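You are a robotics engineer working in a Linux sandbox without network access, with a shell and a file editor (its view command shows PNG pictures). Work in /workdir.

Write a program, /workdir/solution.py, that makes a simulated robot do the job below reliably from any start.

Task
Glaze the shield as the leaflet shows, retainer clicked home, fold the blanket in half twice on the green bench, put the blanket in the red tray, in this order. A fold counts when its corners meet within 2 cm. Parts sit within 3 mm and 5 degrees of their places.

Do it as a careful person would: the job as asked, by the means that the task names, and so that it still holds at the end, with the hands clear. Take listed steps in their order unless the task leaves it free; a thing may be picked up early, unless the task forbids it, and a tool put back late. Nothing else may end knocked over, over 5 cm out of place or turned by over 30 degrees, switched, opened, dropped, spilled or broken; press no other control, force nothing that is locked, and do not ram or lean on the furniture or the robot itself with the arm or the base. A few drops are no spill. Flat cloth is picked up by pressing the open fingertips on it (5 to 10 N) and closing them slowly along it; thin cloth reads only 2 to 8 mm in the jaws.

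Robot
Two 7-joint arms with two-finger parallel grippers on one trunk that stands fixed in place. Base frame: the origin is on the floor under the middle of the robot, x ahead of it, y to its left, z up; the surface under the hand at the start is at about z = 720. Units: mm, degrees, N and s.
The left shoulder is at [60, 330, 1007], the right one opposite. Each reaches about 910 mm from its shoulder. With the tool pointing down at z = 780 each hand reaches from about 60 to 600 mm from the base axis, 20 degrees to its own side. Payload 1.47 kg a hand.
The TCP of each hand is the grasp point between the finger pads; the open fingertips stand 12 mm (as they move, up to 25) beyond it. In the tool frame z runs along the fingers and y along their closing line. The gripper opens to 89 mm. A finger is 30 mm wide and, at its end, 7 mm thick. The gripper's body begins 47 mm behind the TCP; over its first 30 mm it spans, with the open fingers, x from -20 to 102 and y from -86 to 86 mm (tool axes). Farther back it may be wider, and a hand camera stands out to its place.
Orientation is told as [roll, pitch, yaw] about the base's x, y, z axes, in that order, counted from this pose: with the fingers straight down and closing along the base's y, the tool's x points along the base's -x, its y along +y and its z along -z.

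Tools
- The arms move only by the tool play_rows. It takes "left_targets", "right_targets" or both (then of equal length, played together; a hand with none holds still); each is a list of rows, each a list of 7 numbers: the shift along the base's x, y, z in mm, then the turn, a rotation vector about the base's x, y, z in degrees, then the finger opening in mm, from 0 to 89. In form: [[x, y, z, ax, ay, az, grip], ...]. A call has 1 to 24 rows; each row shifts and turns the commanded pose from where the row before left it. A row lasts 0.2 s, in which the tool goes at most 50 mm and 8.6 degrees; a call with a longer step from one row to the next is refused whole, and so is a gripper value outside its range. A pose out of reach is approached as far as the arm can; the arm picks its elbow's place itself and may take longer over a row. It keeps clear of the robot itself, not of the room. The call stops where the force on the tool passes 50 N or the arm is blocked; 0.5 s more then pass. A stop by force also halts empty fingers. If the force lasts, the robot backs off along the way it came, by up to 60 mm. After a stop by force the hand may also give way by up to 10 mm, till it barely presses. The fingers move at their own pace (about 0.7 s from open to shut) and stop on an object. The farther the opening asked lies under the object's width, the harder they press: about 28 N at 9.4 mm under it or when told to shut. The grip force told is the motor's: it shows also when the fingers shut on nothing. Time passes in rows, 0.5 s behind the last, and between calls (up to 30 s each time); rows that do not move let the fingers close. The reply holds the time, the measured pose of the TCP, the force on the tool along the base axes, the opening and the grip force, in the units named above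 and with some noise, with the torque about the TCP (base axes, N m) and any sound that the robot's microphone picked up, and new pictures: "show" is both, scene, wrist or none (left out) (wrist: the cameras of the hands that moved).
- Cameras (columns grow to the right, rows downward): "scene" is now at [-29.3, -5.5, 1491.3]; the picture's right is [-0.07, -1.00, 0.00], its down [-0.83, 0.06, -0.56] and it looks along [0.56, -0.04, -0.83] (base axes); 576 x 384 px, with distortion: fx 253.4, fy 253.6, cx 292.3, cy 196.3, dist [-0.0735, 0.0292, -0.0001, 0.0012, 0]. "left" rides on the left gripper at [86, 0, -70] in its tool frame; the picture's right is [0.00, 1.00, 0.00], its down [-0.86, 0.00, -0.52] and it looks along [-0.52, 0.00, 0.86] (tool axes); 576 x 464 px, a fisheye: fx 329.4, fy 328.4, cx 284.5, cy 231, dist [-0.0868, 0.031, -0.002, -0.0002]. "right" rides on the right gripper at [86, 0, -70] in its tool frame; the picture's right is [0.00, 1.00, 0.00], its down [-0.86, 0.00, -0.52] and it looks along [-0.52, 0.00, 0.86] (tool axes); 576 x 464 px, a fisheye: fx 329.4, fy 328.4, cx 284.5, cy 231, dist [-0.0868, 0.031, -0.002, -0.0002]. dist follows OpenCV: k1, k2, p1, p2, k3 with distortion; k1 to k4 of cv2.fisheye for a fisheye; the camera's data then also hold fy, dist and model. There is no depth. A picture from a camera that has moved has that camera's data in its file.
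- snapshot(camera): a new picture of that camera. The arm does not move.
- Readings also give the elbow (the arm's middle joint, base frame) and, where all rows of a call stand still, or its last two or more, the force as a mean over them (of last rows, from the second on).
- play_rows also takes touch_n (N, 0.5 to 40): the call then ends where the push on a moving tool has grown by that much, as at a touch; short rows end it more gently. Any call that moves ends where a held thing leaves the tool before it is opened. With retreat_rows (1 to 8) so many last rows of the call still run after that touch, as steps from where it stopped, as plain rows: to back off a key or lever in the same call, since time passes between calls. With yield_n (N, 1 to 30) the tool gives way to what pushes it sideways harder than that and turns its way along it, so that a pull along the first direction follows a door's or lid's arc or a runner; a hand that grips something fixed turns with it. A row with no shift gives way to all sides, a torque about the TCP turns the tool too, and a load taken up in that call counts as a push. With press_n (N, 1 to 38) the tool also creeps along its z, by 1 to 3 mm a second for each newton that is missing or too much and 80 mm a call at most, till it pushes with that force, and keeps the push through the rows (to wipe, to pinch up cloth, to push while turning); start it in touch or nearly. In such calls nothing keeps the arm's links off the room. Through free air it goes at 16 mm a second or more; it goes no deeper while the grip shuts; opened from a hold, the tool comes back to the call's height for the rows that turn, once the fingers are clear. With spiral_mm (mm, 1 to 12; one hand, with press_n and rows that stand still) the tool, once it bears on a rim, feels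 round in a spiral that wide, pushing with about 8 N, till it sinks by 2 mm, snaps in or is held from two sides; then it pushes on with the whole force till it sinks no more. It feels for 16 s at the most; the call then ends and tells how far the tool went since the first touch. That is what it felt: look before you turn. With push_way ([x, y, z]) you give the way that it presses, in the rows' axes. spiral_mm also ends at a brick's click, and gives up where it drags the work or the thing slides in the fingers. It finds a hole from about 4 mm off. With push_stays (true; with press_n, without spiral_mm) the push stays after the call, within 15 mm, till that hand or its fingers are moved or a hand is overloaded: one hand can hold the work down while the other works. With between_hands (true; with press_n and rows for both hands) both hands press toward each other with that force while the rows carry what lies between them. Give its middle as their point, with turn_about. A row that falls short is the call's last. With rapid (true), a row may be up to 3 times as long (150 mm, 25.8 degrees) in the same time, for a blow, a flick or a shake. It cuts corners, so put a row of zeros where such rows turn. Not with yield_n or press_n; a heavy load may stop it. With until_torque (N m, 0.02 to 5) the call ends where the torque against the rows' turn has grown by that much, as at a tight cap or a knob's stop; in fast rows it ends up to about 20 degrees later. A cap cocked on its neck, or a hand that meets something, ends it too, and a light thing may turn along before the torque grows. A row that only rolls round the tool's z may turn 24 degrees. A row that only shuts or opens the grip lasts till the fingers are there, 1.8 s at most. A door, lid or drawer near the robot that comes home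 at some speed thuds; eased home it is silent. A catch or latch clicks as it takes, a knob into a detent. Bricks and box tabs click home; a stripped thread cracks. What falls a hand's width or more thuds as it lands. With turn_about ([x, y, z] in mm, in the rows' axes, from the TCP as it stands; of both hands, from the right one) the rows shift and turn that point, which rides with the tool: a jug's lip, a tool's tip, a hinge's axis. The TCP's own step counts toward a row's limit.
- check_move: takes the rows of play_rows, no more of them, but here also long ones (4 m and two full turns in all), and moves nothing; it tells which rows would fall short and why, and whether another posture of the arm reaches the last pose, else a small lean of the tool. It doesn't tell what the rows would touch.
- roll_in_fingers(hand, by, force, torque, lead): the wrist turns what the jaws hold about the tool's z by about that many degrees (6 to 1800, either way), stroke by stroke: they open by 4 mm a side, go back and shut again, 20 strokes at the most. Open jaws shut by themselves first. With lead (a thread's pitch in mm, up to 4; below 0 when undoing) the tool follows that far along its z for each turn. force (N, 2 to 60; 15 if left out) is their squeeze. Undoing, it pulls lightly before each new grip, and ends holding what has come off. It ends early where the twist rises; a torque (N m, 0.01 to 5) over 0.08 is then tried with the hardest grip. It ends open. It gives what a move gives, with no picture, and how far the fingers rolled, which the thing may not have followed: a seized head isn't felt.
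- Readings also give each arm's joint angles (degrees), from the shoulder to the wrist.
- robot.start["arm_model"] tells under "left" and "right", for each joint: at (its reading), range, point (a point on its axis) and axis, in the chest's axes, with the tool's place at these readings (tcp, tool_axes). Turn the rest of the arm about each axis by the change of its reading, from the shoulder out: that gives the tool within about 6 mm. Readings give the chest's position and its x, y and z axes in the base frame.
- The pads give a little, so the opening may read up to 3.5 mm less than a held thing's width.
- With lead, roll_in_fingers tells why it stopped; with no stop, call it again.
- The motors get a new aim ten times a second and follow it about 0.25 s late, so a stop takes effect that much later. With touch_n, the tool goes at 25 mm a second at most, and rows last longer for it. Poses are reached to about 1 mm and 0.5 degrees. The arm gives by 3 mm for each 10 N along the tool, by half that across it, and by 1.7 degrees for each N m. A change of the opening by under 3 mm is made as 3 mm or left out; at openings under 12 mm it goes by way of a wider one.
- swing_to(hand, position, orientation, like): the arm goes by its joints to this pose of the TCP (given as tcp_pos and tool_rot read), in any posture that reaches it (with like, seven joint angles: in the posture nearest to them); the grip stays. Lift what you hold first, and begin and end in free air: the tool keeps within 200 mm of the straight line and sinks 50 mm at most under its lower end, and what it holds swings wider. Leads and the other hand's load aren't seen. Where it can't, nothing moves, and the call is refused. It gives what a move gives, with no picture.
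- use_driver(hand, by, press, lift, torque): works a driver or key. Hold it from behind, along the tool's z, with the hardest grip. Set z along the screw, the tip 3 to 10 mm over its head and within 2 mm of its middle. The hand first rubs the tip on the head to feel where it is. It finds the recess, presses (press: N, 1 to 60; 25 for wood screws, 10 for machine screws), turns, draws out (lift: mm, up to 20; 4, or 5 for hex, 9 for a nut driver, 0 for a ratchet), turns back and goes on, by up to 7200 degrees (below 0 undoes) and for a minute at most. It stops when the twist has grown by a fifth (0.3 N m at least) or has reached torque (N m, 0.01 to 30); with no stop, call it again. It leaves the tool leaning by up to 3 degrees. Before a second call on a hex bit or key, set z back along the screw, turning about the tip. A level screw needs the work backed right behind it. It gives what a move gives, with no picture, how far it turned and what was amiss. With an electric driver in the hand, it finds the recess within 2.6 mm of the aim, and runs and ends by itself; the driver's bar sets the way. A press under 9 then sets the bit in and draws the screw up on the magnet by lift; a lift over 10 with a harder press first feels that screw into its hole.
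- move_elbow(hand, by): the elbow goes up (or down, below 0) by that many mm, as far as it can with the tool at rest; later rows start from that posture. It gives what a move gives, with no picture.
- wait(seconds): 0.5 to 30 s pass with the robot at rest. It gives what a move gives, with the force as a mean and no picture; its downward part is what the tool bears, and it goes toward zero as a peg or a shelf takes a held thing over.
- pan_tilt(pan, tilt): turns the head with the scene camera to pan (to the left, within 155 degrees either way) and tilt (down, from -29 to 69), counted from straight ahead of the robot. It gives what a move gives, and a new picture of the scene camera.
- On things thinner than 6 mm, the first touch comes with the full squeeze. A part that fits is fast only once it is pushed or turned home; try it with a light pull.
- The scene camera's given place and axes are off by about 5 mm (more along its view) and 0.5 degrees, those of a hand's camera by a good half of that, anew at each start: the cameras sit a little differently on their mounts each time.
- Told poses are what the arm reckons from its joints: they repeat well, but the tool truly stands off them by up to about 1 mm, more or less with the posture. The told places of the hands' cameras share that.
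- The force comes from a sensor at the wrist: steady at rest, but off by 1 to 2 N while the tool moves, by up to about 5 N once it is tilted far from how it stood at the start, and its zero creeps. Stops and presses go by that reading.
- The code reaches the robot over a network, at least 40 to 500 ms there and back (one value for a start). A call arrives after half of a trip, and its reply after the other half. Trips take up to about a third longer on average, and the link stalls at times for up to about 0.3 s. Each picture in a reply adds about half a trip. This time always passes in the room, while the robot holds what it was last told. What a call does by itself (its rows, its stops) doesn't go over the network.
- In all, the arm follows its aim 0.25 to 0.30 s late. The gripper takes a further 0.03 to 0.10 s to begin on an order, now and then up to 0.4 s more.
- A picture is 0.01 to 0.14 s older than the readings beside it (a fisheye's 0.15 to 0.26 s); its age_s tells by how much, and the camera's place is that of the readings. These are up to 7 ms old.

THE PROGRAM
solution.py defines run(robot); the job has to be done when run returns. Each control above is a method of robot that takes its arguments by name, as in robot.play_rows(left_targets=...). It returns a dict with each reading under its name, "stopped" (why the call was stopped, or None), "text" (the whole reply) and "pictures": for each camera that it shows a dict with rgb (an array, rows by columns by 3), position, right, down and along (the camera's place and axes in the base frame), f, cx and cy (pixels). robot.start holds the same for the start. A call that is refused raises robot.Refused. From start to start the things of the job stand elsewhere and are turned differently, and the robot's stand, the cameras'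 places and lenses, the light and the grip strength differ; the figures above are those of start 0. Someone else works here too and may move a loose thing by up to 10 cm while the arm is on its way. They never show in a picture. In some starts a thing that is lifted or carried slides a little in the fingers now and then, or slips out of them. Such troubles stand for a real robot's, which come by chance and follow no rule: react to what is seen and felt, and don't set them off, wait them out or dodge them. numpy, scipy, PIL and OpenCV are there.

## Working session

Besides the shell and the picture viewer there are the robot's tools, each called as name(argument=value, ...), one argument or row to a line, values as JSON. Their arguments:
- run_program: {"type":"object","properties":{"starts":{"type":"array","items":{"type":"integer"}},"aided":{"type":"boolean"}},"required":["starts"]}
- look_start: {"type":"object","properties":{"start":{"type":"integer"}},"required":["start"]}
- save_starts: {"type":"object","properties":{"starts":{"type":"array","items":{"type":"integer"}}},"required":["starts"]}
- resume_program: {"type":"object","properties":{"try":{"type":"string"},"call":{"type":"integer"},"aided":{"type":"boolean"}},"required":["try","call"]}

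Start 0 reads:
time_s: 0.0
left_tcp_pos: [399.9, 233.5, 1069.7]
left_tool_rot: [0.0, 0.0, 0.1]
left_force: [0.0, 0.0, 0.0]
left_ft_torque: [0.0, 0.0, 0.0]
left_grip_width: 89.0
left_gripper_force: 0.1
left_joint angles: [36.0, -25.5, -15.9, 123.6, -6.9, 81.2, -157.2]
left_elbow: [3.1, 389.0, 1293.1]
right_tcp_pos: [481.7, -128.8, 978.3]
right_tool_rot: [0.0, -0.1, 0.0]
right_force: [0.0, 0.0, 0.0]
right_ft_torque: [0.0, 0.0, 0.0]
right_grip_width: 89.0
right_gripper_force: 0.1
right_joint angles: [20.6, -0.9, 4.8, 116.1, 0.1, 64.7, -154.6]
right_elbow: [103.0, -309.0, 1300.9]
chest position: [0.1, -0.0, 1007.1]
chest axes: [[1.0, 0.0004, 0.0], [-0.0004, 1.0, 0.0], [0.0, 0.0, 1.0]]
head pan, tilt: [-4.3, 56.1]
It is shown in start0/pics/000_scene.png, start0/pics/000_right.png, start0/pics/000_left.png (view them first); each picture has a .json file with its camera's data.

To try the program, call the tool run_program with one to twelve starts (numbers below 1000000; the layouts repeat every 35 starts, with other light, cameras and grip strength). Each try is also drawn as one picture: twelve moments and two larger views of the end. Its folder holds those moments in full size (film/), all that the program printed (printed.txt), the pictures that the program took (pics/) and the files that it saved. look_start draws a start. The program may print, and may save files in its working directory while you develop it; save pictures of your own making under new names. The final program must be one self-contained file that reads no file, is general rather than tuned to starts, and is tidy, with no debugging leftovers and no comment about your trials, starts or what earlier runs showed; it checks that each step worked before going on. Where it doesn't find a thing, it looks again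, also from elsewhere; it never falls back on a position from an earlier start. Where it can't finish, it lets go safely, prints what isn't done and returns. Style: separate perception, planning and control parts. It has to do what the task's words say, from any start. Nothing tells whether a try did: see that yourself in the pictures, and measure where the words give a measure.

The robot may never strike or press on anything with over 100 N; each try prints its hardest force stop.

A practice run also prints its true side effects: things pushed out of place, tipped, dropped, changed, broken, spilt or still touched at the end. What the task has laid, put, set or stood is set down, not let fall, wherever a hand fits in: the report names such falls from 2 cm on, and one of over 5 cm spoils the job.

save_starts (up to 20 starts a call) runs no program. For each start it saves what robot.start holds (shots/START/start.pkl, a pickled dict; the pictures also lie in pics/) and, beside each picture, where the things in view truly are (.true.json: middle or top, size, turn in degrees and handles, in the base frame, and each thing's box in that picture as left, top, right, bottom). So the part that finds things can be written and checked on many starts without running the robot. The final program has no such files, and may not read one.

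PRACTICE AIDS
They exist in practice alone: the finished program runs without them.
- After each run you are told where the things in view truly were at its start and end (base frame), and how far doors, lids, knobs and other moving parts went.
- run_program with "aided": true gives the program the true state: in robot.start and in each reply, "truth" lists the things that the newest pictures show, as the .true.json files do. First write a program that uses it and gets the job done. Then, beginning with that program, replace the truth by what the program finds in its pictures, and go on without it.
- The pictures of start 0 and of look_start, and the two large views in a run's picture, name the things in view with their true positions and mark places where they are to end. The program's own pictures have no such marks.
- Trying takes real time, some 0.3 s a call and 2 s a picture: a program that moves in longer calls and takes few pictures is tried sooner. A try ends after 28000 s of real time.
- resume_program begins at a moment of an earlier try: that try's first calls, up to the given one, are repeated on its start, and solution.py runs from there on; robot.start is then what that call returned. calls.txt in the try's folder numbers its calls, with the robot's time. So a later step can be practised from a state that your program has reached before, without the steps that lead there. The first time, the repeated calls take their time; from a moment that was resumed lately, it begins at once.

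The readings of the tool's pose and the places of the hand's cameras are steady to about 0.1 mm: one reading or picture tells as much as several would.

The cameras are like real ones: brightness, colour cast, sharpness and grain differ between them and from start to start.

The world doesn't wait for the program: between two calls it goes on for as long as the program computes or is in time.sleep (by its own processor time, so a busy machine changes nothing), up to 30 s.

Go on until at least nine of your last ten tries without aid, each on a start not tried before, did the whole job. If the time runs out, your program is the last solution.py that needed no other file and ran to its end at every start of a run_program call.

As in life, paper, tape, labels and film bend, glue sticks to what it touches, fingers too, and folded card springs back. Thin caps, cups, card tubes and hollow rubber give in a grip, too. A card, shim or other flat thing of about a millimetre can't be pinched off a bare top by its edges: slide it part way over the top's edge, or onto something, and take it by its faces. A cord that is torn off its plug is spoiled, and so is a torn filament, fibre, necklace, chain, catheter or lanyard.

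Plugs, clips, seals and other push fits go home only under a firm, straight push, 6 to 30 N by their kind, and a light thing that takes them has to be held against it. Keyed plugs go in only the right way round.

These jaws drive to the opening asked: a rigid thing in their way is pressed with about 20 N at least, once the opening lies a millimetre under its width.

```bash
cd /workdir; ls -laR . | head -50; nproc; free -g; python3 -c "import cv2, scipy, numpy; print(cv2.__version__, scipy.__version__, numpy.__version__)"; python3 --version
```

```text
.:
total 16
drwxr-xr-x  4 agent agent 4096 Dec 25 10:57 .
drwxr-xr-x 22 root  root  4096 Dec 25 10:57 ..
drwxr-xr-x  2 agent agent 4096 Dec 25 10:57 pics
drwxr-xr-x  3 agent agent 4096 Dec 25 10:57 start0

./pics:
total 8
drwxr-xr-x 2 agent agent 4096 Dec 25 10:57 .
drwxr-xr-x 4 agent agent 4096 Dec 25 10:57 ..

./start0:
total 12
drwxr-xr-x 3 agent agent 4096 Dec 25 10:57 .
drwxr-xr-x 4 agent agent 4096 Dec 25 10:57 ..
drwxr-xr-x 2 agent agent 4096 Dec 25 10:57 pics

./start0/pics:
total 932
drwxr-xr-x 2 agent agent   4096 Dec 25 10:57 .
drwxr-xr-x 3 agent agent   4096 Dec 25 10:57 ..
-rw-r--r-- 1 agent agent    269 Jan  1  1970 000_left.json
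-rw-r--r-- 1 agent agent 308364 Jan  1  1970 000_left.png
-rw-r--r-- 1 agent agent    270 Jan  1  1970 000_right.json
-rw-r--r-- 1 agent agent 340447 Jan  1  1970 000_right.png
-rw-r--r-- 1 agent agent    274 Jan  1  1970 000_scene.json
-rw-r--r-- 1 agent agent 274997 Jan  1  1970 000_scene.png
2
               total        used        free      shared  buff/cache   available
Mem:               3           0           3           0           0           3
Swap:              0           0           0
4.12.0 1.16.1 2.3.5
Python 3.13.15
```

View /workdir/start0/pics/000_scene.png

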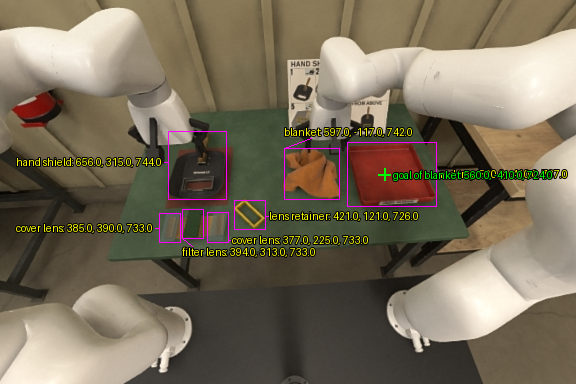

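View /workdir/start0/pics/000_right.png

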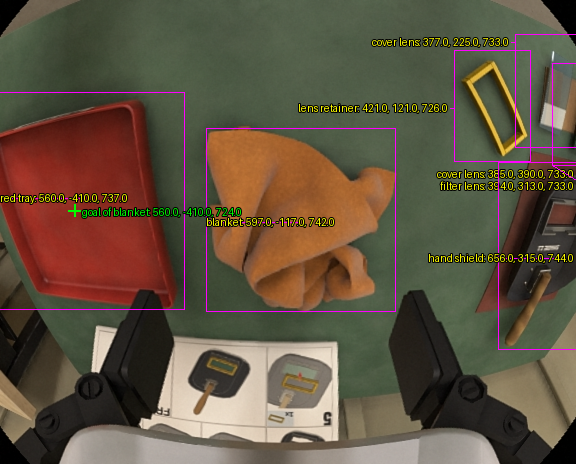

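View /workdir/start0/pics/000_left.png

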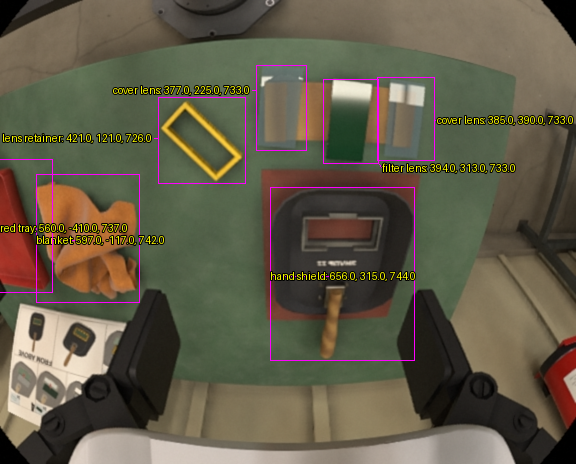

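```bash
cd /workdir; cat start0/pics/*.json
```

```text
{"position": [314.4, 233.1, 1139.7], "right": [-0.0017, 1.0, 0.0006], "down": [0.8569, 0.0011, 0.5155], "along": [0.5155, 0.0014, -0.8569], "f": 329.4, "cx": 284.5, "cy": 231.0, "fy": 328.4, "dist": [-0.0868, 0.031, -0.002, -0.0002], "model": "fisheye", "age_s": 0.221}{"position": [395.8, -128.9, 1048.6], "right": [0.0003, 1.0, 0.0005], "down": [0.8562, -0.0005, 0.5166], "along": [0.5166, 0.0002, -0.8562], "f": 329.4, "cx": 284.5, "cy": 231.0, "fy": 328.4, "dist": [-0.0868, 0.031, -0.002, -0.0002], "model": "fisheye", "age_s": 0.223}{"position": [-29.3, -5.5, 1491.3], "right": [-0.0743, -0.9972, 0.0], "down": [-0.828, 0.0617, -0.5573], "along": [0.5558, -0.0414, -0.8303], "f": 253.4, "cx": 292.3, "cy": 196.3, "fy": 253.6, "dist": [-0.0735, 0.0292, -0.0001, 0.0012, 0], "model": "radial", "age_s": 0.039}
```

save_starts(
  starts=[0,1,2,3,4,5,6,7,8,9,10,11,12,13,14,15,16,17,18,19],
)

```text
shots/0: start.pkl, pics/000_scene.true.json, pics/000_right.true.json, pics/000_left.true.json
shots/1: start.pkl, pics/000_scene.true.json, pics/000_right.true.json, pics/000_left.true.json
shots/2: start.pkl, pics/000_scene.true.json, pics/000_right.true.json, pics/000_left.true.json
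shots/3: start.pkl, pics/000_scene.true.json, pics/000_right.true.json, pics/000_left.true.json
shots/4: start.pkl, pics/000_scene.true.json, pics/000_right.true.json, pics/000_left.true.json
shots/5: start.pkl, pics/000_scene.true.json, pics/000_right.true.json, pics/000_left.true.json
shots/6: start.pkl, pics/000_scene.true.json, pics/000_right.true.json, pics/000_left.true.json
shots/7: start.pkl, pics/000_scene.true.json, pics/000_right.true.json, pics/000_left.true.json
shots/8: start.pkl, pics/000_scene.true.json, pics/000_right.true.json, pics/000_left.true.json
shots/9: start.pkl, pics/000_scene.true.json, pics/000_right.true.json, pics/000_left.true.json
shots/10: start.pkl, pics/000_scene.true.json, pics/000_right.true.json, pics/000_left.true.json
shots/11: start.pkl, pics/000_scene.true.json, pics/000_right.true.json, pics/000_left.true.json
shots/12: start.pkl, pics/000_scene.true.json, pics/000_right.true.json, pics/000_left.true.json
shots/13: start.pkl, pics/000_scene.true.json, pics/000_right.true.json, pics/000_left.true.json
shots/14: start.pkl, pics/000_scene.true.json, pics/000_right.true.json, pics/000_left.true.json
shots/15: start.pkl, pics/000_scene.true.json, pics/000_right.true.json, pics/000_left.true.json
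shots/16: start.pkl, pics/000_scene.true.json, pics/000_right.true.json, pics/000_left.true.json
shots/17: start.pkl, pics/000_scene.true.json, pics/000_right.true.json, pics/000_left.true.json
shots/18: start.pkl, pics/000_scene.true.json, pics/000_right.true.json, pics/000_left.true.json
shots/19: start.pkl, pics/000_scene.true.json, pics/000_right.true.json, pics/000_left.true.json
```

```bash
cd /workdir; ls -la shots/0 shots/0/pics; cat shots/0/pics/000_scene.true.json; echo; cat shots/0/pics/000_left.true.json; python3 -c "
import pickle
s=pickle.load(open('shots/0/start.pkl','rb'))
for k,v in s.items():
    if k=='pictures':
        for c,p in v.items(): print(c,{a:(b if a!='rgb' else b.shape) for a,b in p.items()})
    else: print(k,':',v)
"
```

```text
shots/0:
total 2232
drwxr-xr-x  3 agent agent    4096 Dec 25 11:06 .
drwxr-xr-x 22 agent agent    4096 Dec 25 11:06 ..
drwxr-xr-x  2 agent agent    4096 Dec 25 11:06 pics
-rw-r--r--  1 agent agent 2272133 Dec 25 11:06 start.pkl

shots/0/pics:
total 952
drwxr-xr-x 2 agent agent   4096 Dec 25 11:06 .
drwxr-xr-x 3 agent agent   4096 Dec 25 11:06 ..
-rw-r--r-- 1 agent agent    269 Jan  1  1970 000_left.json
-rw-r--r-- 1 agent agent 313230 Jan  1  1970 000_left.png
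-rw-r--r-- 1 agent agent   1563 Jan  1  1970 000_left.true.json
-rw-r--r-- 1 agent agent    270 Jan  1  1970 000_right.json
-rw-r--r-- 1 agent agent 345059 Jan  1  1970 000_right.png
-rw-r--r-- 1 agent agent   1564 Jan  1  1970 000_right.true.json
-rw-r--r-- 1 agent agent    274 Jan  1  1970 000_scene.json
-rw-r--r-- 1 agent agent 275888 Jan  1  1970 000_scene.png
-rw-r--r-- 1 agent agent   1569 Jan  1  1970 000_scene.true.json
{"time_s": 0.0, "things": [{"name": "cover lens", "centre": [377.0, 225.0, 733.0], "size": [108.0, 50.0, 2.0], "yaw": -5.0, "tilt": 0, "foot_top_z": [732.0, 734.0], "box": [207, 212, 228, 242]}, {"name": "cover lens", "centre": [385.0, 390.0, 733.0], "size": [108.0, 50.0, 2.0], "yaw": 0.0, "tilt": 0, "foot_top_z": [732.0, 734.0], "box": [159, 213, 180, 242]}, {"name": "filter lens", "centre": [394.0, 313.0, 733.0], "size": [108.0, 50.0, 3.0], "yaw": -3.0, "tilt": 0, "foot_top_z": [732.0, 735.0], "box": [182, 209, 203, 238]}, {"name": "lens retainer", "centre": [421.0, 121.0, 726.0], "size": [108.0, 50.0, 13.0], "yaw": 42.0, "tilt": 0, "foot_top_z": [720.0, 733.0], "box": [234, 200, 265, 229]}, {"name": "blanket", "centre": [597.0, -117.0, 742.0], "corners": [[468.0, -202.0, 735.0], [708.0, -153.0, 722.0], [661.0, -23.0, 752.0], [516.0, -3.0, 721.0]], "top_z": 803.0, "own_corners": [[621.0, -40.0, 721.0], [708.0, -153.0, 722.0], [467.0, -163.0, 721.0], [516.0, -3.0, 721.0]], "lies_open": 0.23, "box": [284, 148, 339, 199]}, {"name": "green bench", "top": [645.0, -20.0, 720.0], "size": [1200.0, 700.0], "yaw": -90.0}, {"name": "blanket tray", "top": [560.0, -410.0, 724.0], "size": [264.0, 264.0], "yaw": -90.0}, {"name": "red tray", "centre": [560.0, -410.0, 737.0], "size": [270.0, 270.0, 35.0], "yaw": -90.0, "tilt": 0, "foot_top_z": [720.0, 755.0], "box":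 [347, 142, 436, 206]}, {"name": "hand shield", "centre": [656.0, 315.0, 744.0], "size": [205.0, 362.0, 42.0], "yaw": -90.0, "tilt": 0, "foot_top_z": [723.0, 765.0], "box": [168, 131, 226, 199]}]}
{"time_s": 0.0, "things": [{"name": "cover lens", "centre": [377.0, 225.0, 733.0], "size": [108.0, 50.0, 2.0], "yaw": -5.0, "tilt": 0, "foot_top_z": [732.0, 734.0], "box": [256, 65, 306, 150]}, {"name": "cover lens", "centre": [385.0, 390.0, 733.0], "size": [108.0, 50.0, 2.0], "yaw": 0.0, "tilt": 0, "foot_top_z": [732.0, 734.0], "box": [377, 77, 434, 160]}, {"name": "filter lens", "centre": [394.0, 313.0, 733.0], "size": [108.0, 50.0, 3.0], "yaw": -3.0, "tilt": 0, "foot_top_z": [732.0, 735.0], "box": [323, 79, 378, 163]}, {"name": "lens retainer", "centre": [421.0, 121.0, 726.0], "size": [108.0, 50.0, 13.0], "yaw": 42.0, "tilt": 0, "foot_top_z": [720.0, 733.0], "box": [158, 97, 245, 183]}, {"name": "blanket", "centre": [597.0, -117.0, 742.0], "corners": [[468.0, -202.0, 735.0], [708.0, -153.0, 722.0], [661.0, -23.0, 752.0], [516.0, -3.0, 721.0]], "top_z": 803.0, "own_corners": [[621.0, -40.0, 721.0], [708.0, -153.0, 722.0], [467.0, -163.0, 721.0], [516.0, -3.0, 721.0]], "lies_open": 0.23, "box": [36, 174, 139, 302]}, {"name": "green bench", "top": [645.0, -20.0, 720.0], "size": [1200.0, 700.0], "yaw": -90.0}, {"name": "blanket tray", "top": [560.0, -410.0, 724.0], "size": [264.0, 264.0], "yaw": -90.0}, {"name": "red tray", "centre": [560.0, -410.0, 737.0], "size": [270.0, 270.0, 35.0], "yaw": -90.0, "tilt": 0, "foot_top_z": [720.0, 755.0], "box": [-54, 159, 52, 292]}, {"name": "hand shield", "centre": [656.0, 315.0, 744.0], "size": [205.0, 362.0, 42.0], "yaw": -90.0, "tilt": 0, "foot_top_z": [723.0, 765.0], "box": [270, 187, 414, 360]}]}stopped : None
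text : time_s: 0.0
left_tcp_pos: [399.9, 233.5, 1069.7]
left_tool_rot: [0.0, 0.0, 0.1]
left_force: [0.0, 0.0, 0.0]
left_ft_torque: [0.0, 0.0, 0.0]
left_grip_width: 89.0
left_gripper_force: 0.1
left_joint angles: [36.0, -25.5, -15.9, 123.6, -6.9, 81.2, -157.2]
left_elbow: [3.1, 389.0, 1293.1]
right_tcp_pos: [481.7, -128.8, 978.3]
right_tool_rot: [0.0, -0.1, 0.0]
right_force: [0.0, 0.0, 0.0]
right_ft_torque: [0.0, 0.0, 0.0]
right_grip_width: 89.0
right_gripper_force: 0.1
right_joint angles: [20.6, -0.9, 4.8, 116.1, 0.1, 64.7, -154.6]
right_elbow: [103.0, -309.0, 1300.9]
chest position: [0.1, -0.0, 1007.1]
chest axes: [[1.0, 0.0004, 0.0], [-0.0004, 1.0, 0.0], [0.0, 0.0, 1.0]]
head pan, tilt: [-4.3, 56.1]
time_s : 0.0
left_tcp_pos : [399.9, 233.5, 1069.7]
left_tool_rot : [0.0, 0.0, 0.1]
left_force : [0.0, 0.0, 0.0]
left_ft_torque : [0.0, 0.0, 0.0]
left_grip_width : 89.0
left_gripper_force : 0.1
left_joint angles : [36.0, -25.5, -15.9, 123.6, -6.9, 81.2, -157.2]
left_elbow : [3.1, 389.0, 1293.1]
right_tcp_pos : [481.7, -128.8, 978.3]
right_tool_rot : [0.0, -0.1, 0.0]
right_force : [0.0, 0.0, 0.0]
right_ft_torque : [0.0, 0.0, 0.0]
right_grip_width : 89.0
right_gripper_force : 0.1
right_joint angles : [20.6, -0.9, 4.8, 116.1, 0.1, 64.7, -154.6]
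right_elbow : [103.0, -309.0, 1300.9]
chest position : [0.1, -0.0, 1007.1]
chest axes : [[1.0, 0.0004, 0.0], [-0.0004, 1.0, 0.0], [0.0, 0.0, 1.0]]
head pan, tilt : [-4.3, 56.1]
scene {'position': array([ -29.3,   -5.5, 1491.3]), 'right': array([-0.0743, -0.9972,  0.    ]), 'down': array([-0.828 ,  0.0617, -0.5573]), 'along': array([ 0.5558, -0.0414, -0.8303]), 'f': 253.4, 'cx': 292.3, 'cy': 196.3, 'fy': 253.6, 'dist': array([-0.0735,  0.0292, -0.0001,  0.0012,  0.    ]), 'model': 'radial', 'age_s': 0.039, 'rgb': (384, 576, 3)}
right {'position': array([ 395.8, -128.9, 1048.6]), 'right': array([3.e-04, 1.e+00, 5.e-04]), 'down': array([ 8.562e-01, -5.000e-04,  5.166e-01]), 'along': array([ 5.166e-01,  2.000e-04, -8.562e-01]), 'f': 329.4, 'cx': 284.5, 'cy': 231.0, 'fy': 328.4, 'dist': array([-0.0868,  0.031 , -0.002 , -0.0002]), 'model': 'fisheye', 'age_s': 0.223, 'rgb': (464, 576, 3)}
left {'position': array([ 314.4,  233.1, 1139.7]), 'right': array([-1.7e-03,  1.0e+00,  6.0e-04]), 'down': array([0.8569, 0.0011, 0.5155]), 'along': array([ 0.5155,  0.0014, -0.8569]), 'f': 329.4, 'cx': 284.5, 'cy': 231.0, 'fy': 328.4, 'dist': array([-0.0868,  0.031 , -0.002 , -0.0002]), 'model': 'fisheye', 'age_s': 0.221, 'rgb': (464, 576, 3)}
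arm_model : {'left': {'at': [36.05, -25.53, -15.89, 123.57, -6.87, 81.18, -157.22], 'range': [[-175.0, 175.0], [-116.0, 118.0], [-175.0, 175.0], [-3.0, 181.0], [-175.0, 175.0], [-95.0, 178.0], [-175.0, 175.0]], 'point': [[60.0, 330.0, 0.0], [60.0, 330.0, 0.0], [-42.1, 404.3, 264.4], [3.2, 389.1, 286.2], [329.9, 262.5, 309.6], [329.9, 262.5, 309.6], [400.0, 233.2, 212.5]], 'axis': [[0.0, 0.0, -1.0], [0.5885, 0.8085, 0.0], [0.3485, -0.2536, -0.9024], [0.3662, 0.923, -0.118], [-0.9116, 0.3813, 0.1536], [0.3859, 0.9225, 0.0001], [0.0003, -0.0003, 1.0]], 'slides': [False, False, False, False, False, False, False], 'tcp': [399.9, 233.2, 62.7], 'tool_axes': [[-1.0, -0.0014, 0.0003], [-0.0014, 1.0, 0.0003], [-0.0003, 0.0003, -1.0]]}, 'right': {'at': [20.64, -0.87, 4.81, 116.09, 0.07, 64.72, -154.58], 'range': [[-175.0, 175.0], [-116.0, 118.0], [-175.0, 175.0], [-3.0, 181.0], [-175.0, 175.0], [-95.0, 178.0], [-175.0, 175.0]], 'point': [[60.0, -330.0, 0.0], [60.0, -330.0, 0.0], [55.8, -331.6, 293.0], [103.2, -309.0, 293.8], [412.9, -161.7, 217.9], [412.9, -161.7, 217.9], [481.6, -129.1, 121.0]], 'axis': [[0.0, 0.0, 1.0], [-0.3525, 0.9358, 0.0], [-0.0142, -0.0053, 0.9999], [-0.4298, 0.9029, -0.0013], [0.8171, 0.3883, -0.4261], [-0.4293, 0.9032, -0.0002], [0.001, 0.0003, -1.0]], 'slides': [False, False, False, False, False, False, False], 'tcp': [481.8, -129.0, -28.8], 'tool_axes': [[-1.0, 0.0, -0.001], [0.0, 1.0, 0.0003], [0.001, 0.0003, -1.0]]}}
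```

save_starts(
  starts=[20,21,22,23,24,25,26,27,28,29,30,31,32,33,34],
)

```text
shots/20: start.pkl, pics/000_scene.true.json, pics/000_right.true.json, pics/000_left.true.json
shots/21: start.pkl, pics/000_scene.true.json, pics/000_right.true.json, pics/000_left.true.json
shots/22: start.pkl, pics/000_scene.true.json, pics/000_right.true.json, pics/000_left.true.json
shots/23: start.pkl, pics/000_scene.true.json, pics/000_right.true.json, pics/000_left.true.json
shots/24: start.pkl, pics/000_scene.true.json, pics/000_right.true.json, pics/000_left.true.json
shots/25: start.pkl, pics/000_scene.true.json, pics/000_right.true.json, pics/000_left.true.json
shots/26: start.pkl, pics/000_scene.true.json, pics/000_right.true.json, pics/000_left.true.json
shots/27: start.pkl, pics/000_scene.true.json, pics/000_right.true.json, pics/000_left.true.json
shots/28: start.pkl, pics/000_scene.true.json, pics/000_right.true.json, pics/000_left.true.json
shots/29: start.pkl, pics/000_scene.true.json, pics/000_right.true.json, pics/000_left.true.json
shots/30: start.pkl, pics/000_scene.true.json, pics/000_right.true.json, pics/000_left.true.json
shots/31: start.pkl, pics/000_scene.true.json, pics/000_right.true.json, pics/000_left.true.json
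shots/32: start.pkl, pics/000_scene.true.json, pics/000_right.true.json, pics/000_left.true.json
shots/33: start.pkl, pics/000_scene.true.json, pics/000_right.true.json, pics/000_left.true.json
shots/34: start.pkl, pics/000_scene.true.json, pics/000_right.true.json, pics/000_left.true.json
```

```bash
cd /workdir; mkdir -p my; cat > my/sheet.py <<'E'
import cv2, numpy as np, sys
def sheet(files, out, cols=3, scale=1.0, labels=None):
    ims=[cv2.imread(f) if isinstance(f,str) else f for f in files]
    ims=[cv2.resize(i,None,fx=scale,fy=scale,interpolation=cv2.INTER_AREA if scale<1 else cv2.INTER_CUBIC) for i in ims]
    h=max(i.shape[0] for i in ims); w=max(i.shape[1] for i in ims)
    rows=(len(ims)+cols-1)//cols
    S=np.zeros((rows*h,cols*w,3),np.uint8)
    for k,i in enumerate(ims):
        r,c=divmod(k,cols)
        i=i.copy()
        if labels: cv2.putText(i,str(labels[k]),(5,20),0,0.6,(0,255,255),2)
        S[r*h:r*h+i.shape[0],c*w:c*w+i.shape[1]]=i
    cv2.imwrite(out,S)
if __name__=='__main__':
    out=sys.argv[1]; cols=int(sys.argv[2]); sc=float(sys.argv[3]); fs=sys.argv[4:]
    sheet(fs,out,cols,sc,[f.split('/')[-1][:-4] for f in fs])
E
python3 -c "
import sys; sys.path.insert(0,'my')
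from sheet import sheet
for j in range(3):
    ks=list(range(j*12,min(35,j*12+12)))
    sheet([f'shots/{k}/pics/000_scene.png' for k in ks],f'my/s{j}.png',3,1.0,ks)
import json,pickle
for k in range(35):
    t=json.load(open(f'shots/{k}/pics/000_scene.true.json'))['things']
    s=pickle.load(open(f'shots/{k}/start.pkl','rb'))
    print(k,s['left_tcp_pos'],s['right_tcp_pos'],s['head pan, tilt'], s['left_tool_rot'], s['right_tool_rot'])
    for o in t:
        print('    ',o['name'],o.get('centre',o.get('top')),o.get('size'),o.get('yaw'),o.get('lies_open',''),o.get('top_z',''))
" > my/starts.txt; head -100 my/starts.txt
```

```text
0 [399.9, 233.5, 1069.7] [481.7, -128.8, 978.3] [-4.3, 56.1] [0.0, 0.0, 0.1] [0.0, -0.1, 0.0]
     cover lens [377.0, 225.0, 733.0] [108.0, 50.0, 2.0] -5.0  
     cover lens [385.0, 390.0, 733.0] [108.0, 50.0, 2.0] 0.0  
     filter lens [394.0, 313.0, 733.0] [108.0, 50.0, 3.0] -3.0  
     lens retainer [421.0, 121.0, 726.0] [108.0, 50.0, 13.0] 42.0  
     blanket [597.0, -117.0, 742.0] None None 0.23 803.0
     green bench [645.0, -20.0, 720.0] [1200.0, 700.0] -90.0  
     blanket tray [560.0, -410.0, 724.0] [264.0, 264.0] -90.0  
     red tray [560.0, -410.0, 737.0] [270.0, 270.0, 35.0] -90.0  
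     hand shield [656.0, 315.0, 744.0] [205.0, 362.0, 42.0] -90.0  
1 [410.0, 214.8, 1020.9] [451.9, -99.1, 1046.1] [-1.2, 52.3] [0.0, -0.1, 0.0] [0.0, 0.0, 0.0]
     cover lens [433.0, 214.0, 733.0] [108.0, 50.0, 2.0] 7.0  
     cover lens [437.0, 389.0, 733.0] [108.0, 50.0, 2.0] -3.0  
     filter lens [435.0, 305.0, 733.0] [108.0, 50.0, 3.0] 0.0  
     lens retainer [488.0, 111.0, 726.0] [108.0, 50.0, 13.0] -4.0  
     blanket [554.0, -92.0, 741.0] None None 0.27 807.0
     green bench [695.0, -20.0, 720.0] [1200.0, 700.0] -90.0  
     blanket tray [610.0, -410.0, 724.0] [264.0, 264.0] -90.0  
     hand shield [706.0, 315.0, 744.0] [205.0, 362.0, 42.0] -90.0  
2 [470.2, 414.9, 1045.3] [390.4, -25.5, 1057.9] [5.3, 53.0] [0.0, -0.1, 0.0] [-0.1, 0.1, 0.0]
     cover lens [441.0, 328.0, 733.0] [108.0, 50.0, 2.0] 0.0  
     cover lens [437.0, 484.0, 733.0] [108.0, 50.0, 2.0] -4.0  
     filter lens [443.0, 403.0, 733.0] [108.0, 50.0, 3.0] 4.0  
     lens retainer [491.0, 211.0, 726.0] [108.0, 50.0, 13.0] 3.0  
     blanket [612.0, -17.0, 739.0] None None 0.33 790.0
     green bench [695.0, 80.0, 720.0] [1200.0, 700.0] -90.0  
     blanket tray [610.0, -310.0, 724.0] [264.0, 264.0] -90.0  
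     hand shield [706.0, 415.0, 744.0] [205.0, 362.0, 42.0] -90.0  
3 [436.4, 432.2, 1048.9] [462.7, -8.5, 1024.7] [6.4, 55.8] [0.0, -0.1, -0.1] [0.0, 0.0, 0.0]
     cover lens [397.0, 322.0, 733.0] [108.0, 50.0, 2.0] 0.0  
     cover lens [378.0, 491.0, 733.0] [108.0, 50.0, 2.0] -3.0  
     filter lens [385.0, 405.0, 733.0] [108.0, 50.0, 3.0] 0.0  
     lens retainer [469.0, 208.0, 726.0] [108.0, 50.0, 13.0] -16.0  
     blanket [582.0, -11.0, 739.0] None None 0.32 799.0
     green bench [645.0, 80.0, 720.0] [1200.0, 700.0] -90.0  
     blanket tray [560.0, -310.0, 724.0] [264.0, 264.0] -90.0  
     hand shield [656.0, 415.0, 744.0] [205.0, 362.0, 42.0] -90.0  
     red tray [560.0, -310.0, 737.0] [270.0, 270.0, 35.0] -90.0  
4 [390.0, 428.8, 1076.9] [523.8, -11.1, 1026.3] [6.0, 55.5] [-0.1, 0.0, 0.0] [0.0, 0.0, 0.0]
     cover lens [387.0, 315.0, 733.0] [108.0, 50.0, 2.0] 0.0  
     cover lens [385.0, 490.0, 733.0] [108.0, 50.0, 2.0] 0.0  
     filter lens [380.0, 410.0, 733.0] [108.0, 50.0, 3.0] 6.0  
     lens retainer [453.0, 227.0, 726.0] [108.0, 50.0, 13.0] -166.0  
     blanket [548.0, -16.0, 741.0] None None 0.33 801.0
     green bench [645.0, 80.0, 720.0] [1200.0, 700.0] -90.0  
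     blanket tray [560.0, -310.0, 724.0] [264.0, 264.0] -90.0  
     red tray [560.0, -310.0, 737.0] [270.0, 270.0, 35.0] -90.0  
     hand shield [656.0, 415.0, 744.0] [205.0, 362.0, 42.0] -90.0  
5 [407.5, 219.2, 1077.0] [451.7, -101.5, 977.7] [-0.5, 55.1] [0.0, 0.0, 0.0] [0.0, 0.0, 0.0]
     cover lens [389.0, 227.0, 733.0] [108.0, 50.0, 2.0] 1.0  
     cover lens [379.0, 389.0, 733.0] [108.0, 50.0, 2.0] 8.0  
     filter lens [390.0, 299.0, 733.0] [108.0, 50.0, 3.0] -3.0  
     lens retainer [560.0, 156.0, 726.0] [108.0, 50.0, 13.0] 0.0  
     blanket [512.0, -114.0, 742.0] None None 0.25 799.0
     green bench [645.0, -20.0, 720.0] [1200.0, 700.0] -90.0  
     blanket tray [560.0, -410.0, 724.0] [264.0, 264.0] -90.0  
     red tray [560.0, -410.0, 737.0] [270.0, 270.0, 35.0] -90.0  
     hand shield [656.0, 315.0, 744.0] [205.0, 362.0, 42.0] -90.0  
6 [422.6, 326.0, 1061.1] [479.0, -104.3, 1053.1] [1.3, 54.7] [-0.1, 0.0, 0.0] [0.0, -0.1, 0.1]
     cover lens [385.0, 270.0, 733.0] [108.0, 50.0, 2.0] 0.0  
     cover lens [376.0, 446.0, 733.0] [108.0, 50.0, 2.0] 9.0  
     filter lens [389.0, 351.0, 733.0] [108.0, 50.0, 3.0] 7.0  
     lens retainer [341.0, -7.0, 726.0] [108.0, 50.0, 13.0] 102.0  
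     blanket [607.0, -4.0, 742.0] None None 0.24 794.0
     blanket tray [560.0, -360.0, 724.0] [264.0, 264.0] -90.0  
     hand shield [656.0, 365.0, 744.0] [205.0, 362.0, 42.0] -90.0  
     red tray [560.0, -360.0, 737.0] [270.0, 270.0, 35.0] -90.0  
7 [414.5, 206.9, 1048.7] [549.0, -190.8, 984.0] [-2.6, 53.1] [0.0, 0.0, 0.1] [0.1, 0.1, 0.1]
     cover lens [435.0, 220.0, 733.0] [108.0, 50.0, 2.0] 0.0  
     cover lens [437.0, 395.0, 733.0] [108.0, 50.0, 2.0] -5.0  
     filter lens [426.0, 313.0, 733.0] [108.0, 50.0, 3.0] 1.0  
     lens retainer [428.0, 126.0, 726.0] [108.0, 50.0, 13.0] -36.0  
     blanket [541.0, -101.0, 737.0] None None 0.31 789.0
     green bench [695.0, -20.0, 720.0] [1200.0, 700.0] -90.0  
     blanket tray [610.0, -410.0, 724.0] [264.0, 264.0] -90.0  
     red tray [610.0, -410.0, 737.0] [270.0, 270.0, 35.0] -90.0  
     hand shield [706.0, 315.0, 744.0] [205.0, 362.0, 42.0] -90.0  
8 [450.9, 377.8, 1024.8] [389.0, -45.7, 1064.9] [1.2, 51.1] [-0.1, -0.1, 0.1] [0.0, 0.0, 0.0]
     cover lens [485.0, 270.0, 733.0] [108.0, 50.0, 2.0] 0.0  
     cover lens [488.0, 443.0, 733.0] [108.0, 50.0, 2.0] 0.0  
     filter lens [488.0, 348.0, 733.0] [108.0, 50.0, 3.0] 3.0  
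     lens retainer [495.0, 165.0, 726.0] [108.0, 50.0, 13.0] 4.0  
     blanket [649.0, -25.0, 738.0] None None 0.34 784.0
     green bench [745.0, 30.0, 720.0] [1200.0, 700.0] -90.0  
     blanket tray [660.0, -360.0, 724.0] [264.0, 264.0] -90.0  
     hand shield [756.0, 365.0, 744.0] [205.0, 362.0, 42.0] -90.0  
9 [556.5, 340.0, 994.4] [479.0, -127.3, 1021.8] [5.6, 55.3] [0.1, -0.1, 0.1] [0.0, -0.1, 0.0]
     cover lens [477.0, 271.0, 733.0] [108.0, 50.0, 2.0] -3.0  
     cover lens [477.0, 445.0, 733.0] [108.0, 50.0, 2.0] 0.0  
     filter lens [483.0, 358.0, 733.0] [108.0, 50.0, 3.0] 3.0  
     lens retainer [496.0, 159.0, 726.0] [108.0, 50.0, 13.0] -8.0  
     blanket [637.0, -27.0, 740.0] None None 0.29 789.0
     green bench [745.0, 30.0, 720.0] [1200.0, 700.0] -90.0  
     blanket tray [660.0, -360.0, 724.0] [264.0, 264.0] -90.0  
     hand shield [756.0, 365.0, 744.0] [205.0, 362.0, 42.0] -90.0  
     red tray [660.0, -360.0, 737.0] [270.0, 270.0, 35.0] -90.0  
10 [430.8, 362.8, 1064.0] [461.7, -35.6, 1040.6] [9.5, 56.6] [0.1, -0.1, 0.1] [0.0, 0.0, 0.1]
     cover lens [378.0, 319.0, 733.0] [108.0, 50.0, 2.0] -13.0  
     cover lens [380.0, 490.0, 733.0] [108.0, 50.0, 2.0] 14.0  
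     filter lens [392.0, 407.0, 733.0] [108.0, 50.0, 3.0] 4.0  
```

View /workdir/my/s0.png

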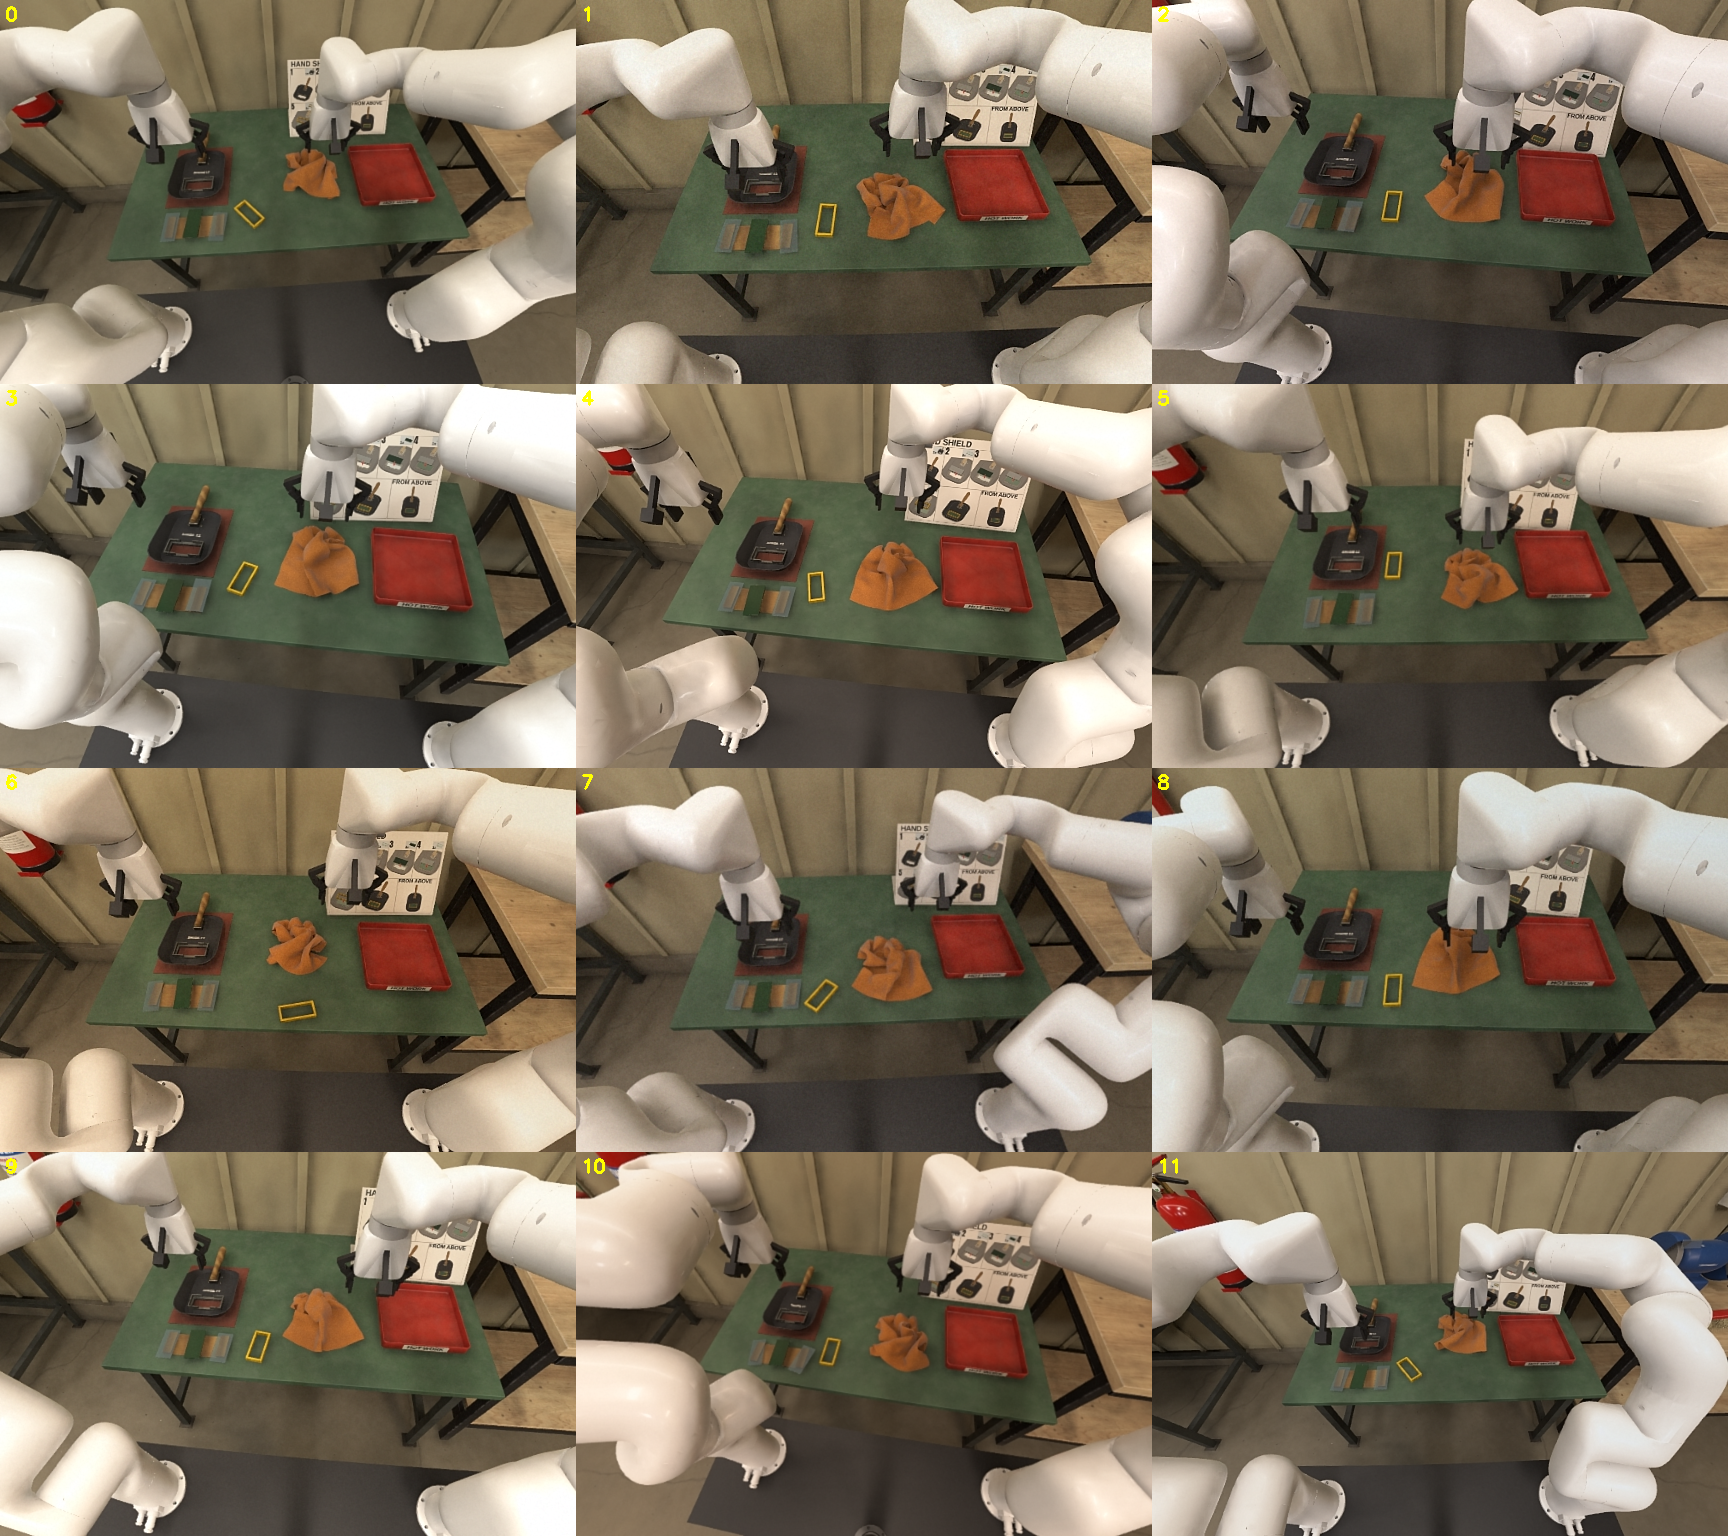

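View /workdir/my/s1.png

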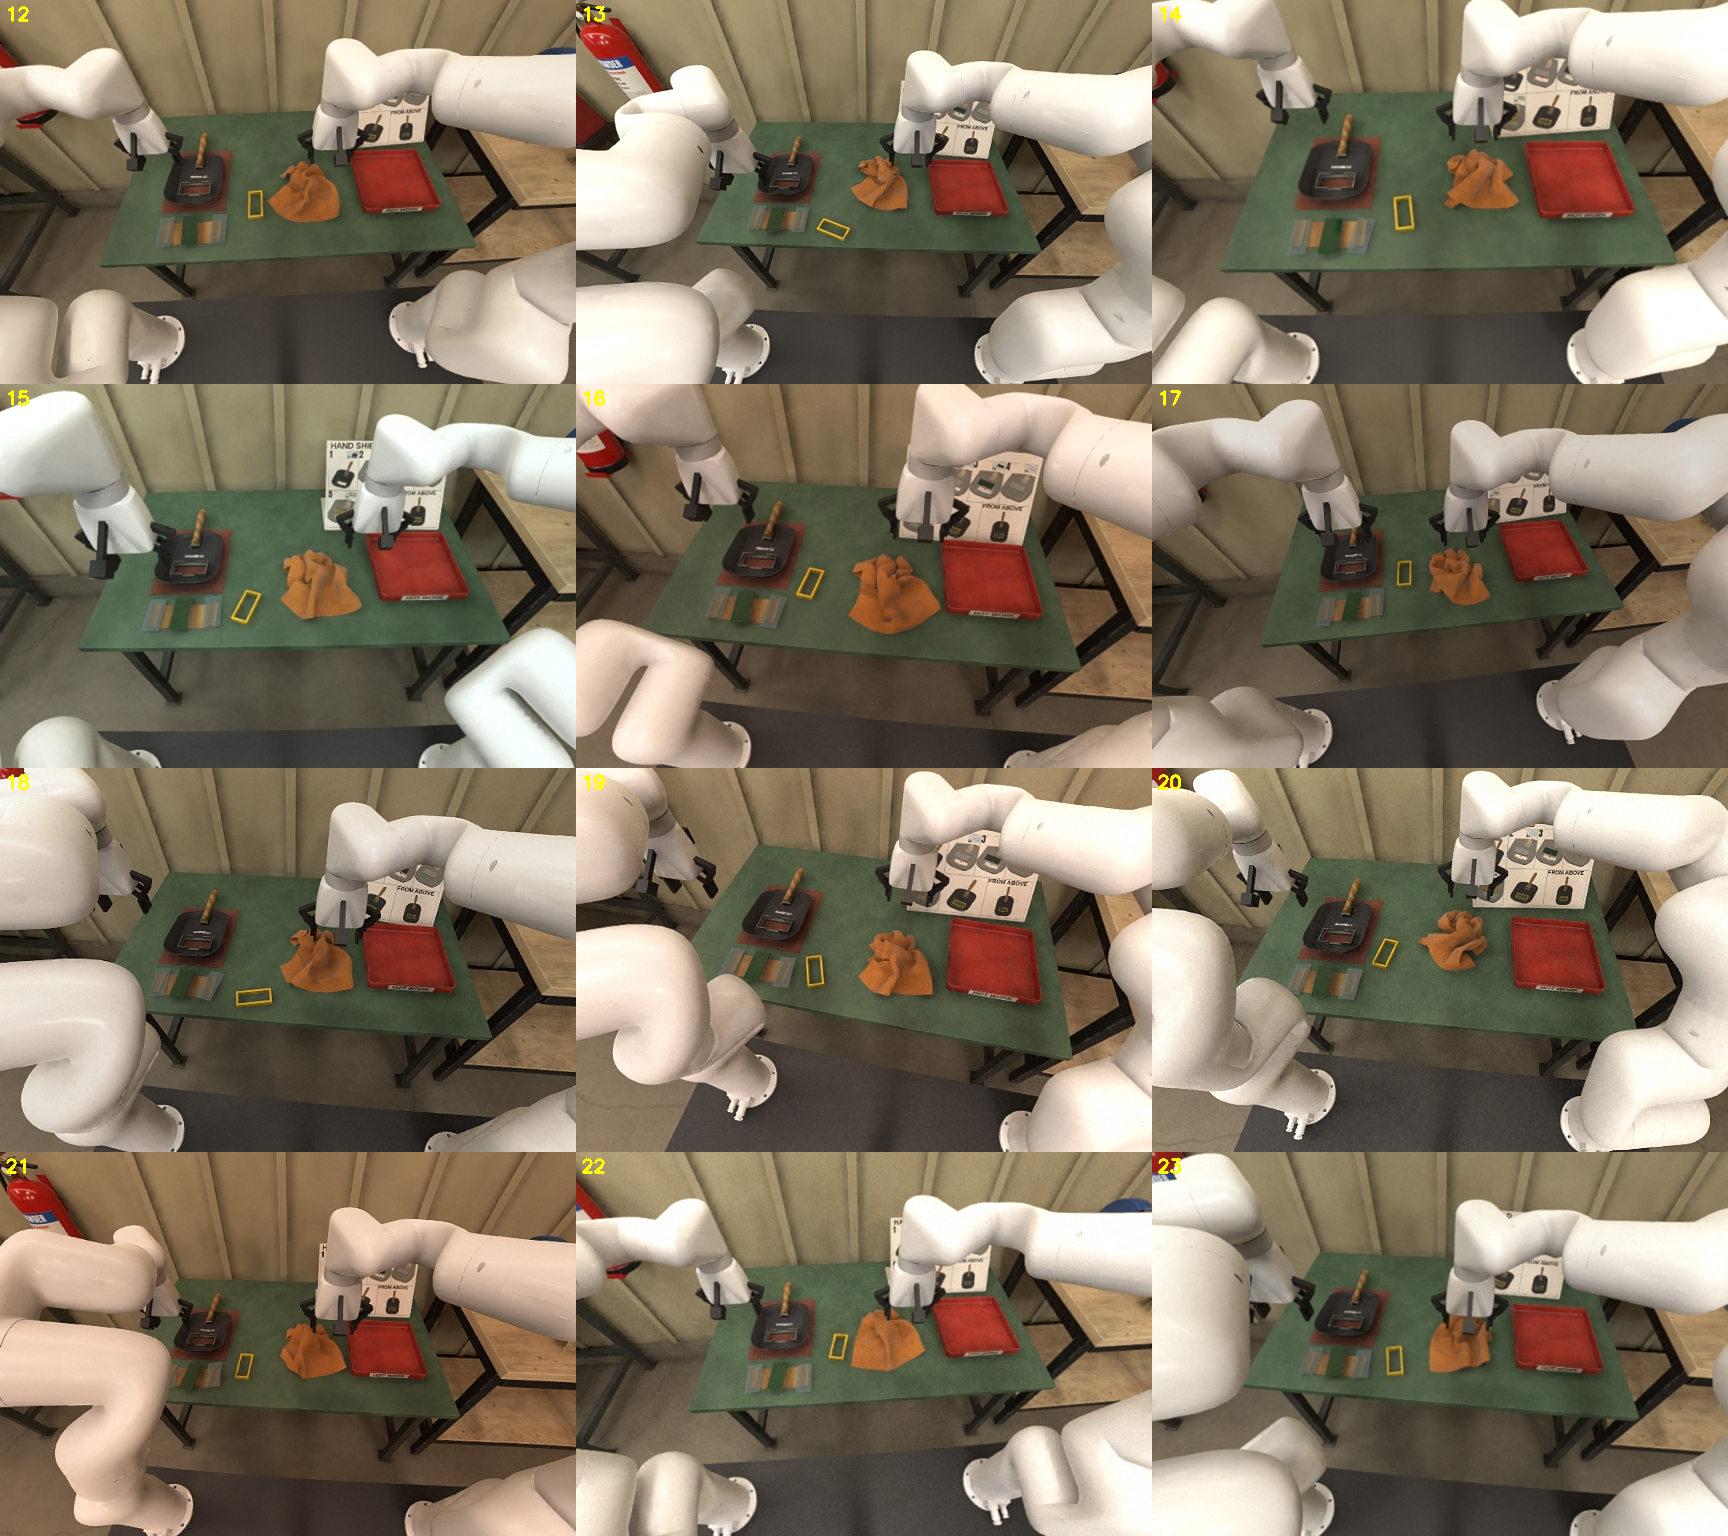

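```bash
cd /workdir; python3 -c "
import json,pickle,numpy as np
for k in range(35):
    T={}
    for c in ['scene','left','right']:
        for o in json.load(open(f'shots/{k}/pics/000_{c}.true.json'))['things']:
            T[(o['name'],tuple(o.get('centre',o.get('top'))))]=o
    g=lambda n:[o for (a,b),o in T.items() if a==n]
    sh=g('hand shield')[0]; s=np.array(sh['centre'])
    f=lambda o:'(%4d %4d %4d)'%(o['centre'][0]-s[0],o['centre'][1]-s[1],o.get('yaw',0))
    b=g('blanket')[0]
    print(k,s[:2],sh['yaw'],'R',f(g('lens retainer')[0]),'F',f(g('filter lens')[0]),'C',*[f(o) for o in g('cover lens')],'B',f(b),b['lies_open'], set(a for a,b in T)-{'cover lens','filter lens','lens retainer','blanket','green bench','blanket tray','hand shield','red tray'} or '')
"
```

```text
0 [656. 315.] -90.0 R (-235 -194   42) F (-262   -2   -3) C (-279  -90   -5) (-271   75    0) B ( -59 -432    0) 0.23 
1 [706. 315.] -90.0 R (-218 -204   -4) F (-271  -10    0) C (-273 -101    7) (-269   74   -3) B (-152 -407    0) 0.27 
2 [706. 415.] -90.0 R (-215 -204    3) F (-263  -12    4) C (-265  -87    0) (-269   69   -4) B ( -94 -432    0) 0.33 
3 [656. 415.] -90.0 R (-187 -207  -16) F (-271  -10    0) C (-259  -93    0) (-278   76   -3) B ( -74 -426    0) 0.32 
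4 [656. 415.] -90.0 R (-203 -188 -166) F (-276   -5    6) C (-269 -100    0) (-271   75    0) B (-108 -431    0) 0.33 
5 [656. 315.] -90.0 R ( -96 -159    0) F (-266  -16   -3) C (-267  -88    1) (-277   74    8) B (-144 -429    0) 0.25 
6 [656. 365.] -90.0 R (-315 -372  102) F (-267  -14    7) C (-271  -95    0) (-280   81    9) B ( -49 -369    0) 0.24 
7 [706. 315.] -90.0 R (-278 -189  -36) F (-280   -2    1) C (-271  -95    0) (-269   80   -5) B (-165 -416    0) 0.31 
8 [756. 365.] -90.0 R (-261 -200    4) F (-268  -17    3) C (-271  -95    0) (-268   78    0) B (-107 -390    0) 0.34 
9 [756. 365.] -90.0 R (-260 -206   -8) F (-273   -7    3) C (-279  -94   -3) (-279   80    0) B (-119 -392    0) 0.29 
10 [656. 415.] -90.0 R (-229 -186   -1) F (-264   -8    4) C (-278  -96  -13) (-276   75   14) B (-138 -433    0) 0.25 Traceback (most recent call last):
  File "<string>", line 9, in <module>
    sh=g('hand shield')[0]; s=np.array(sh['centre'])
       ~~~~~~~~~~~~~~~~^^^
IndexError: list index out of range
```

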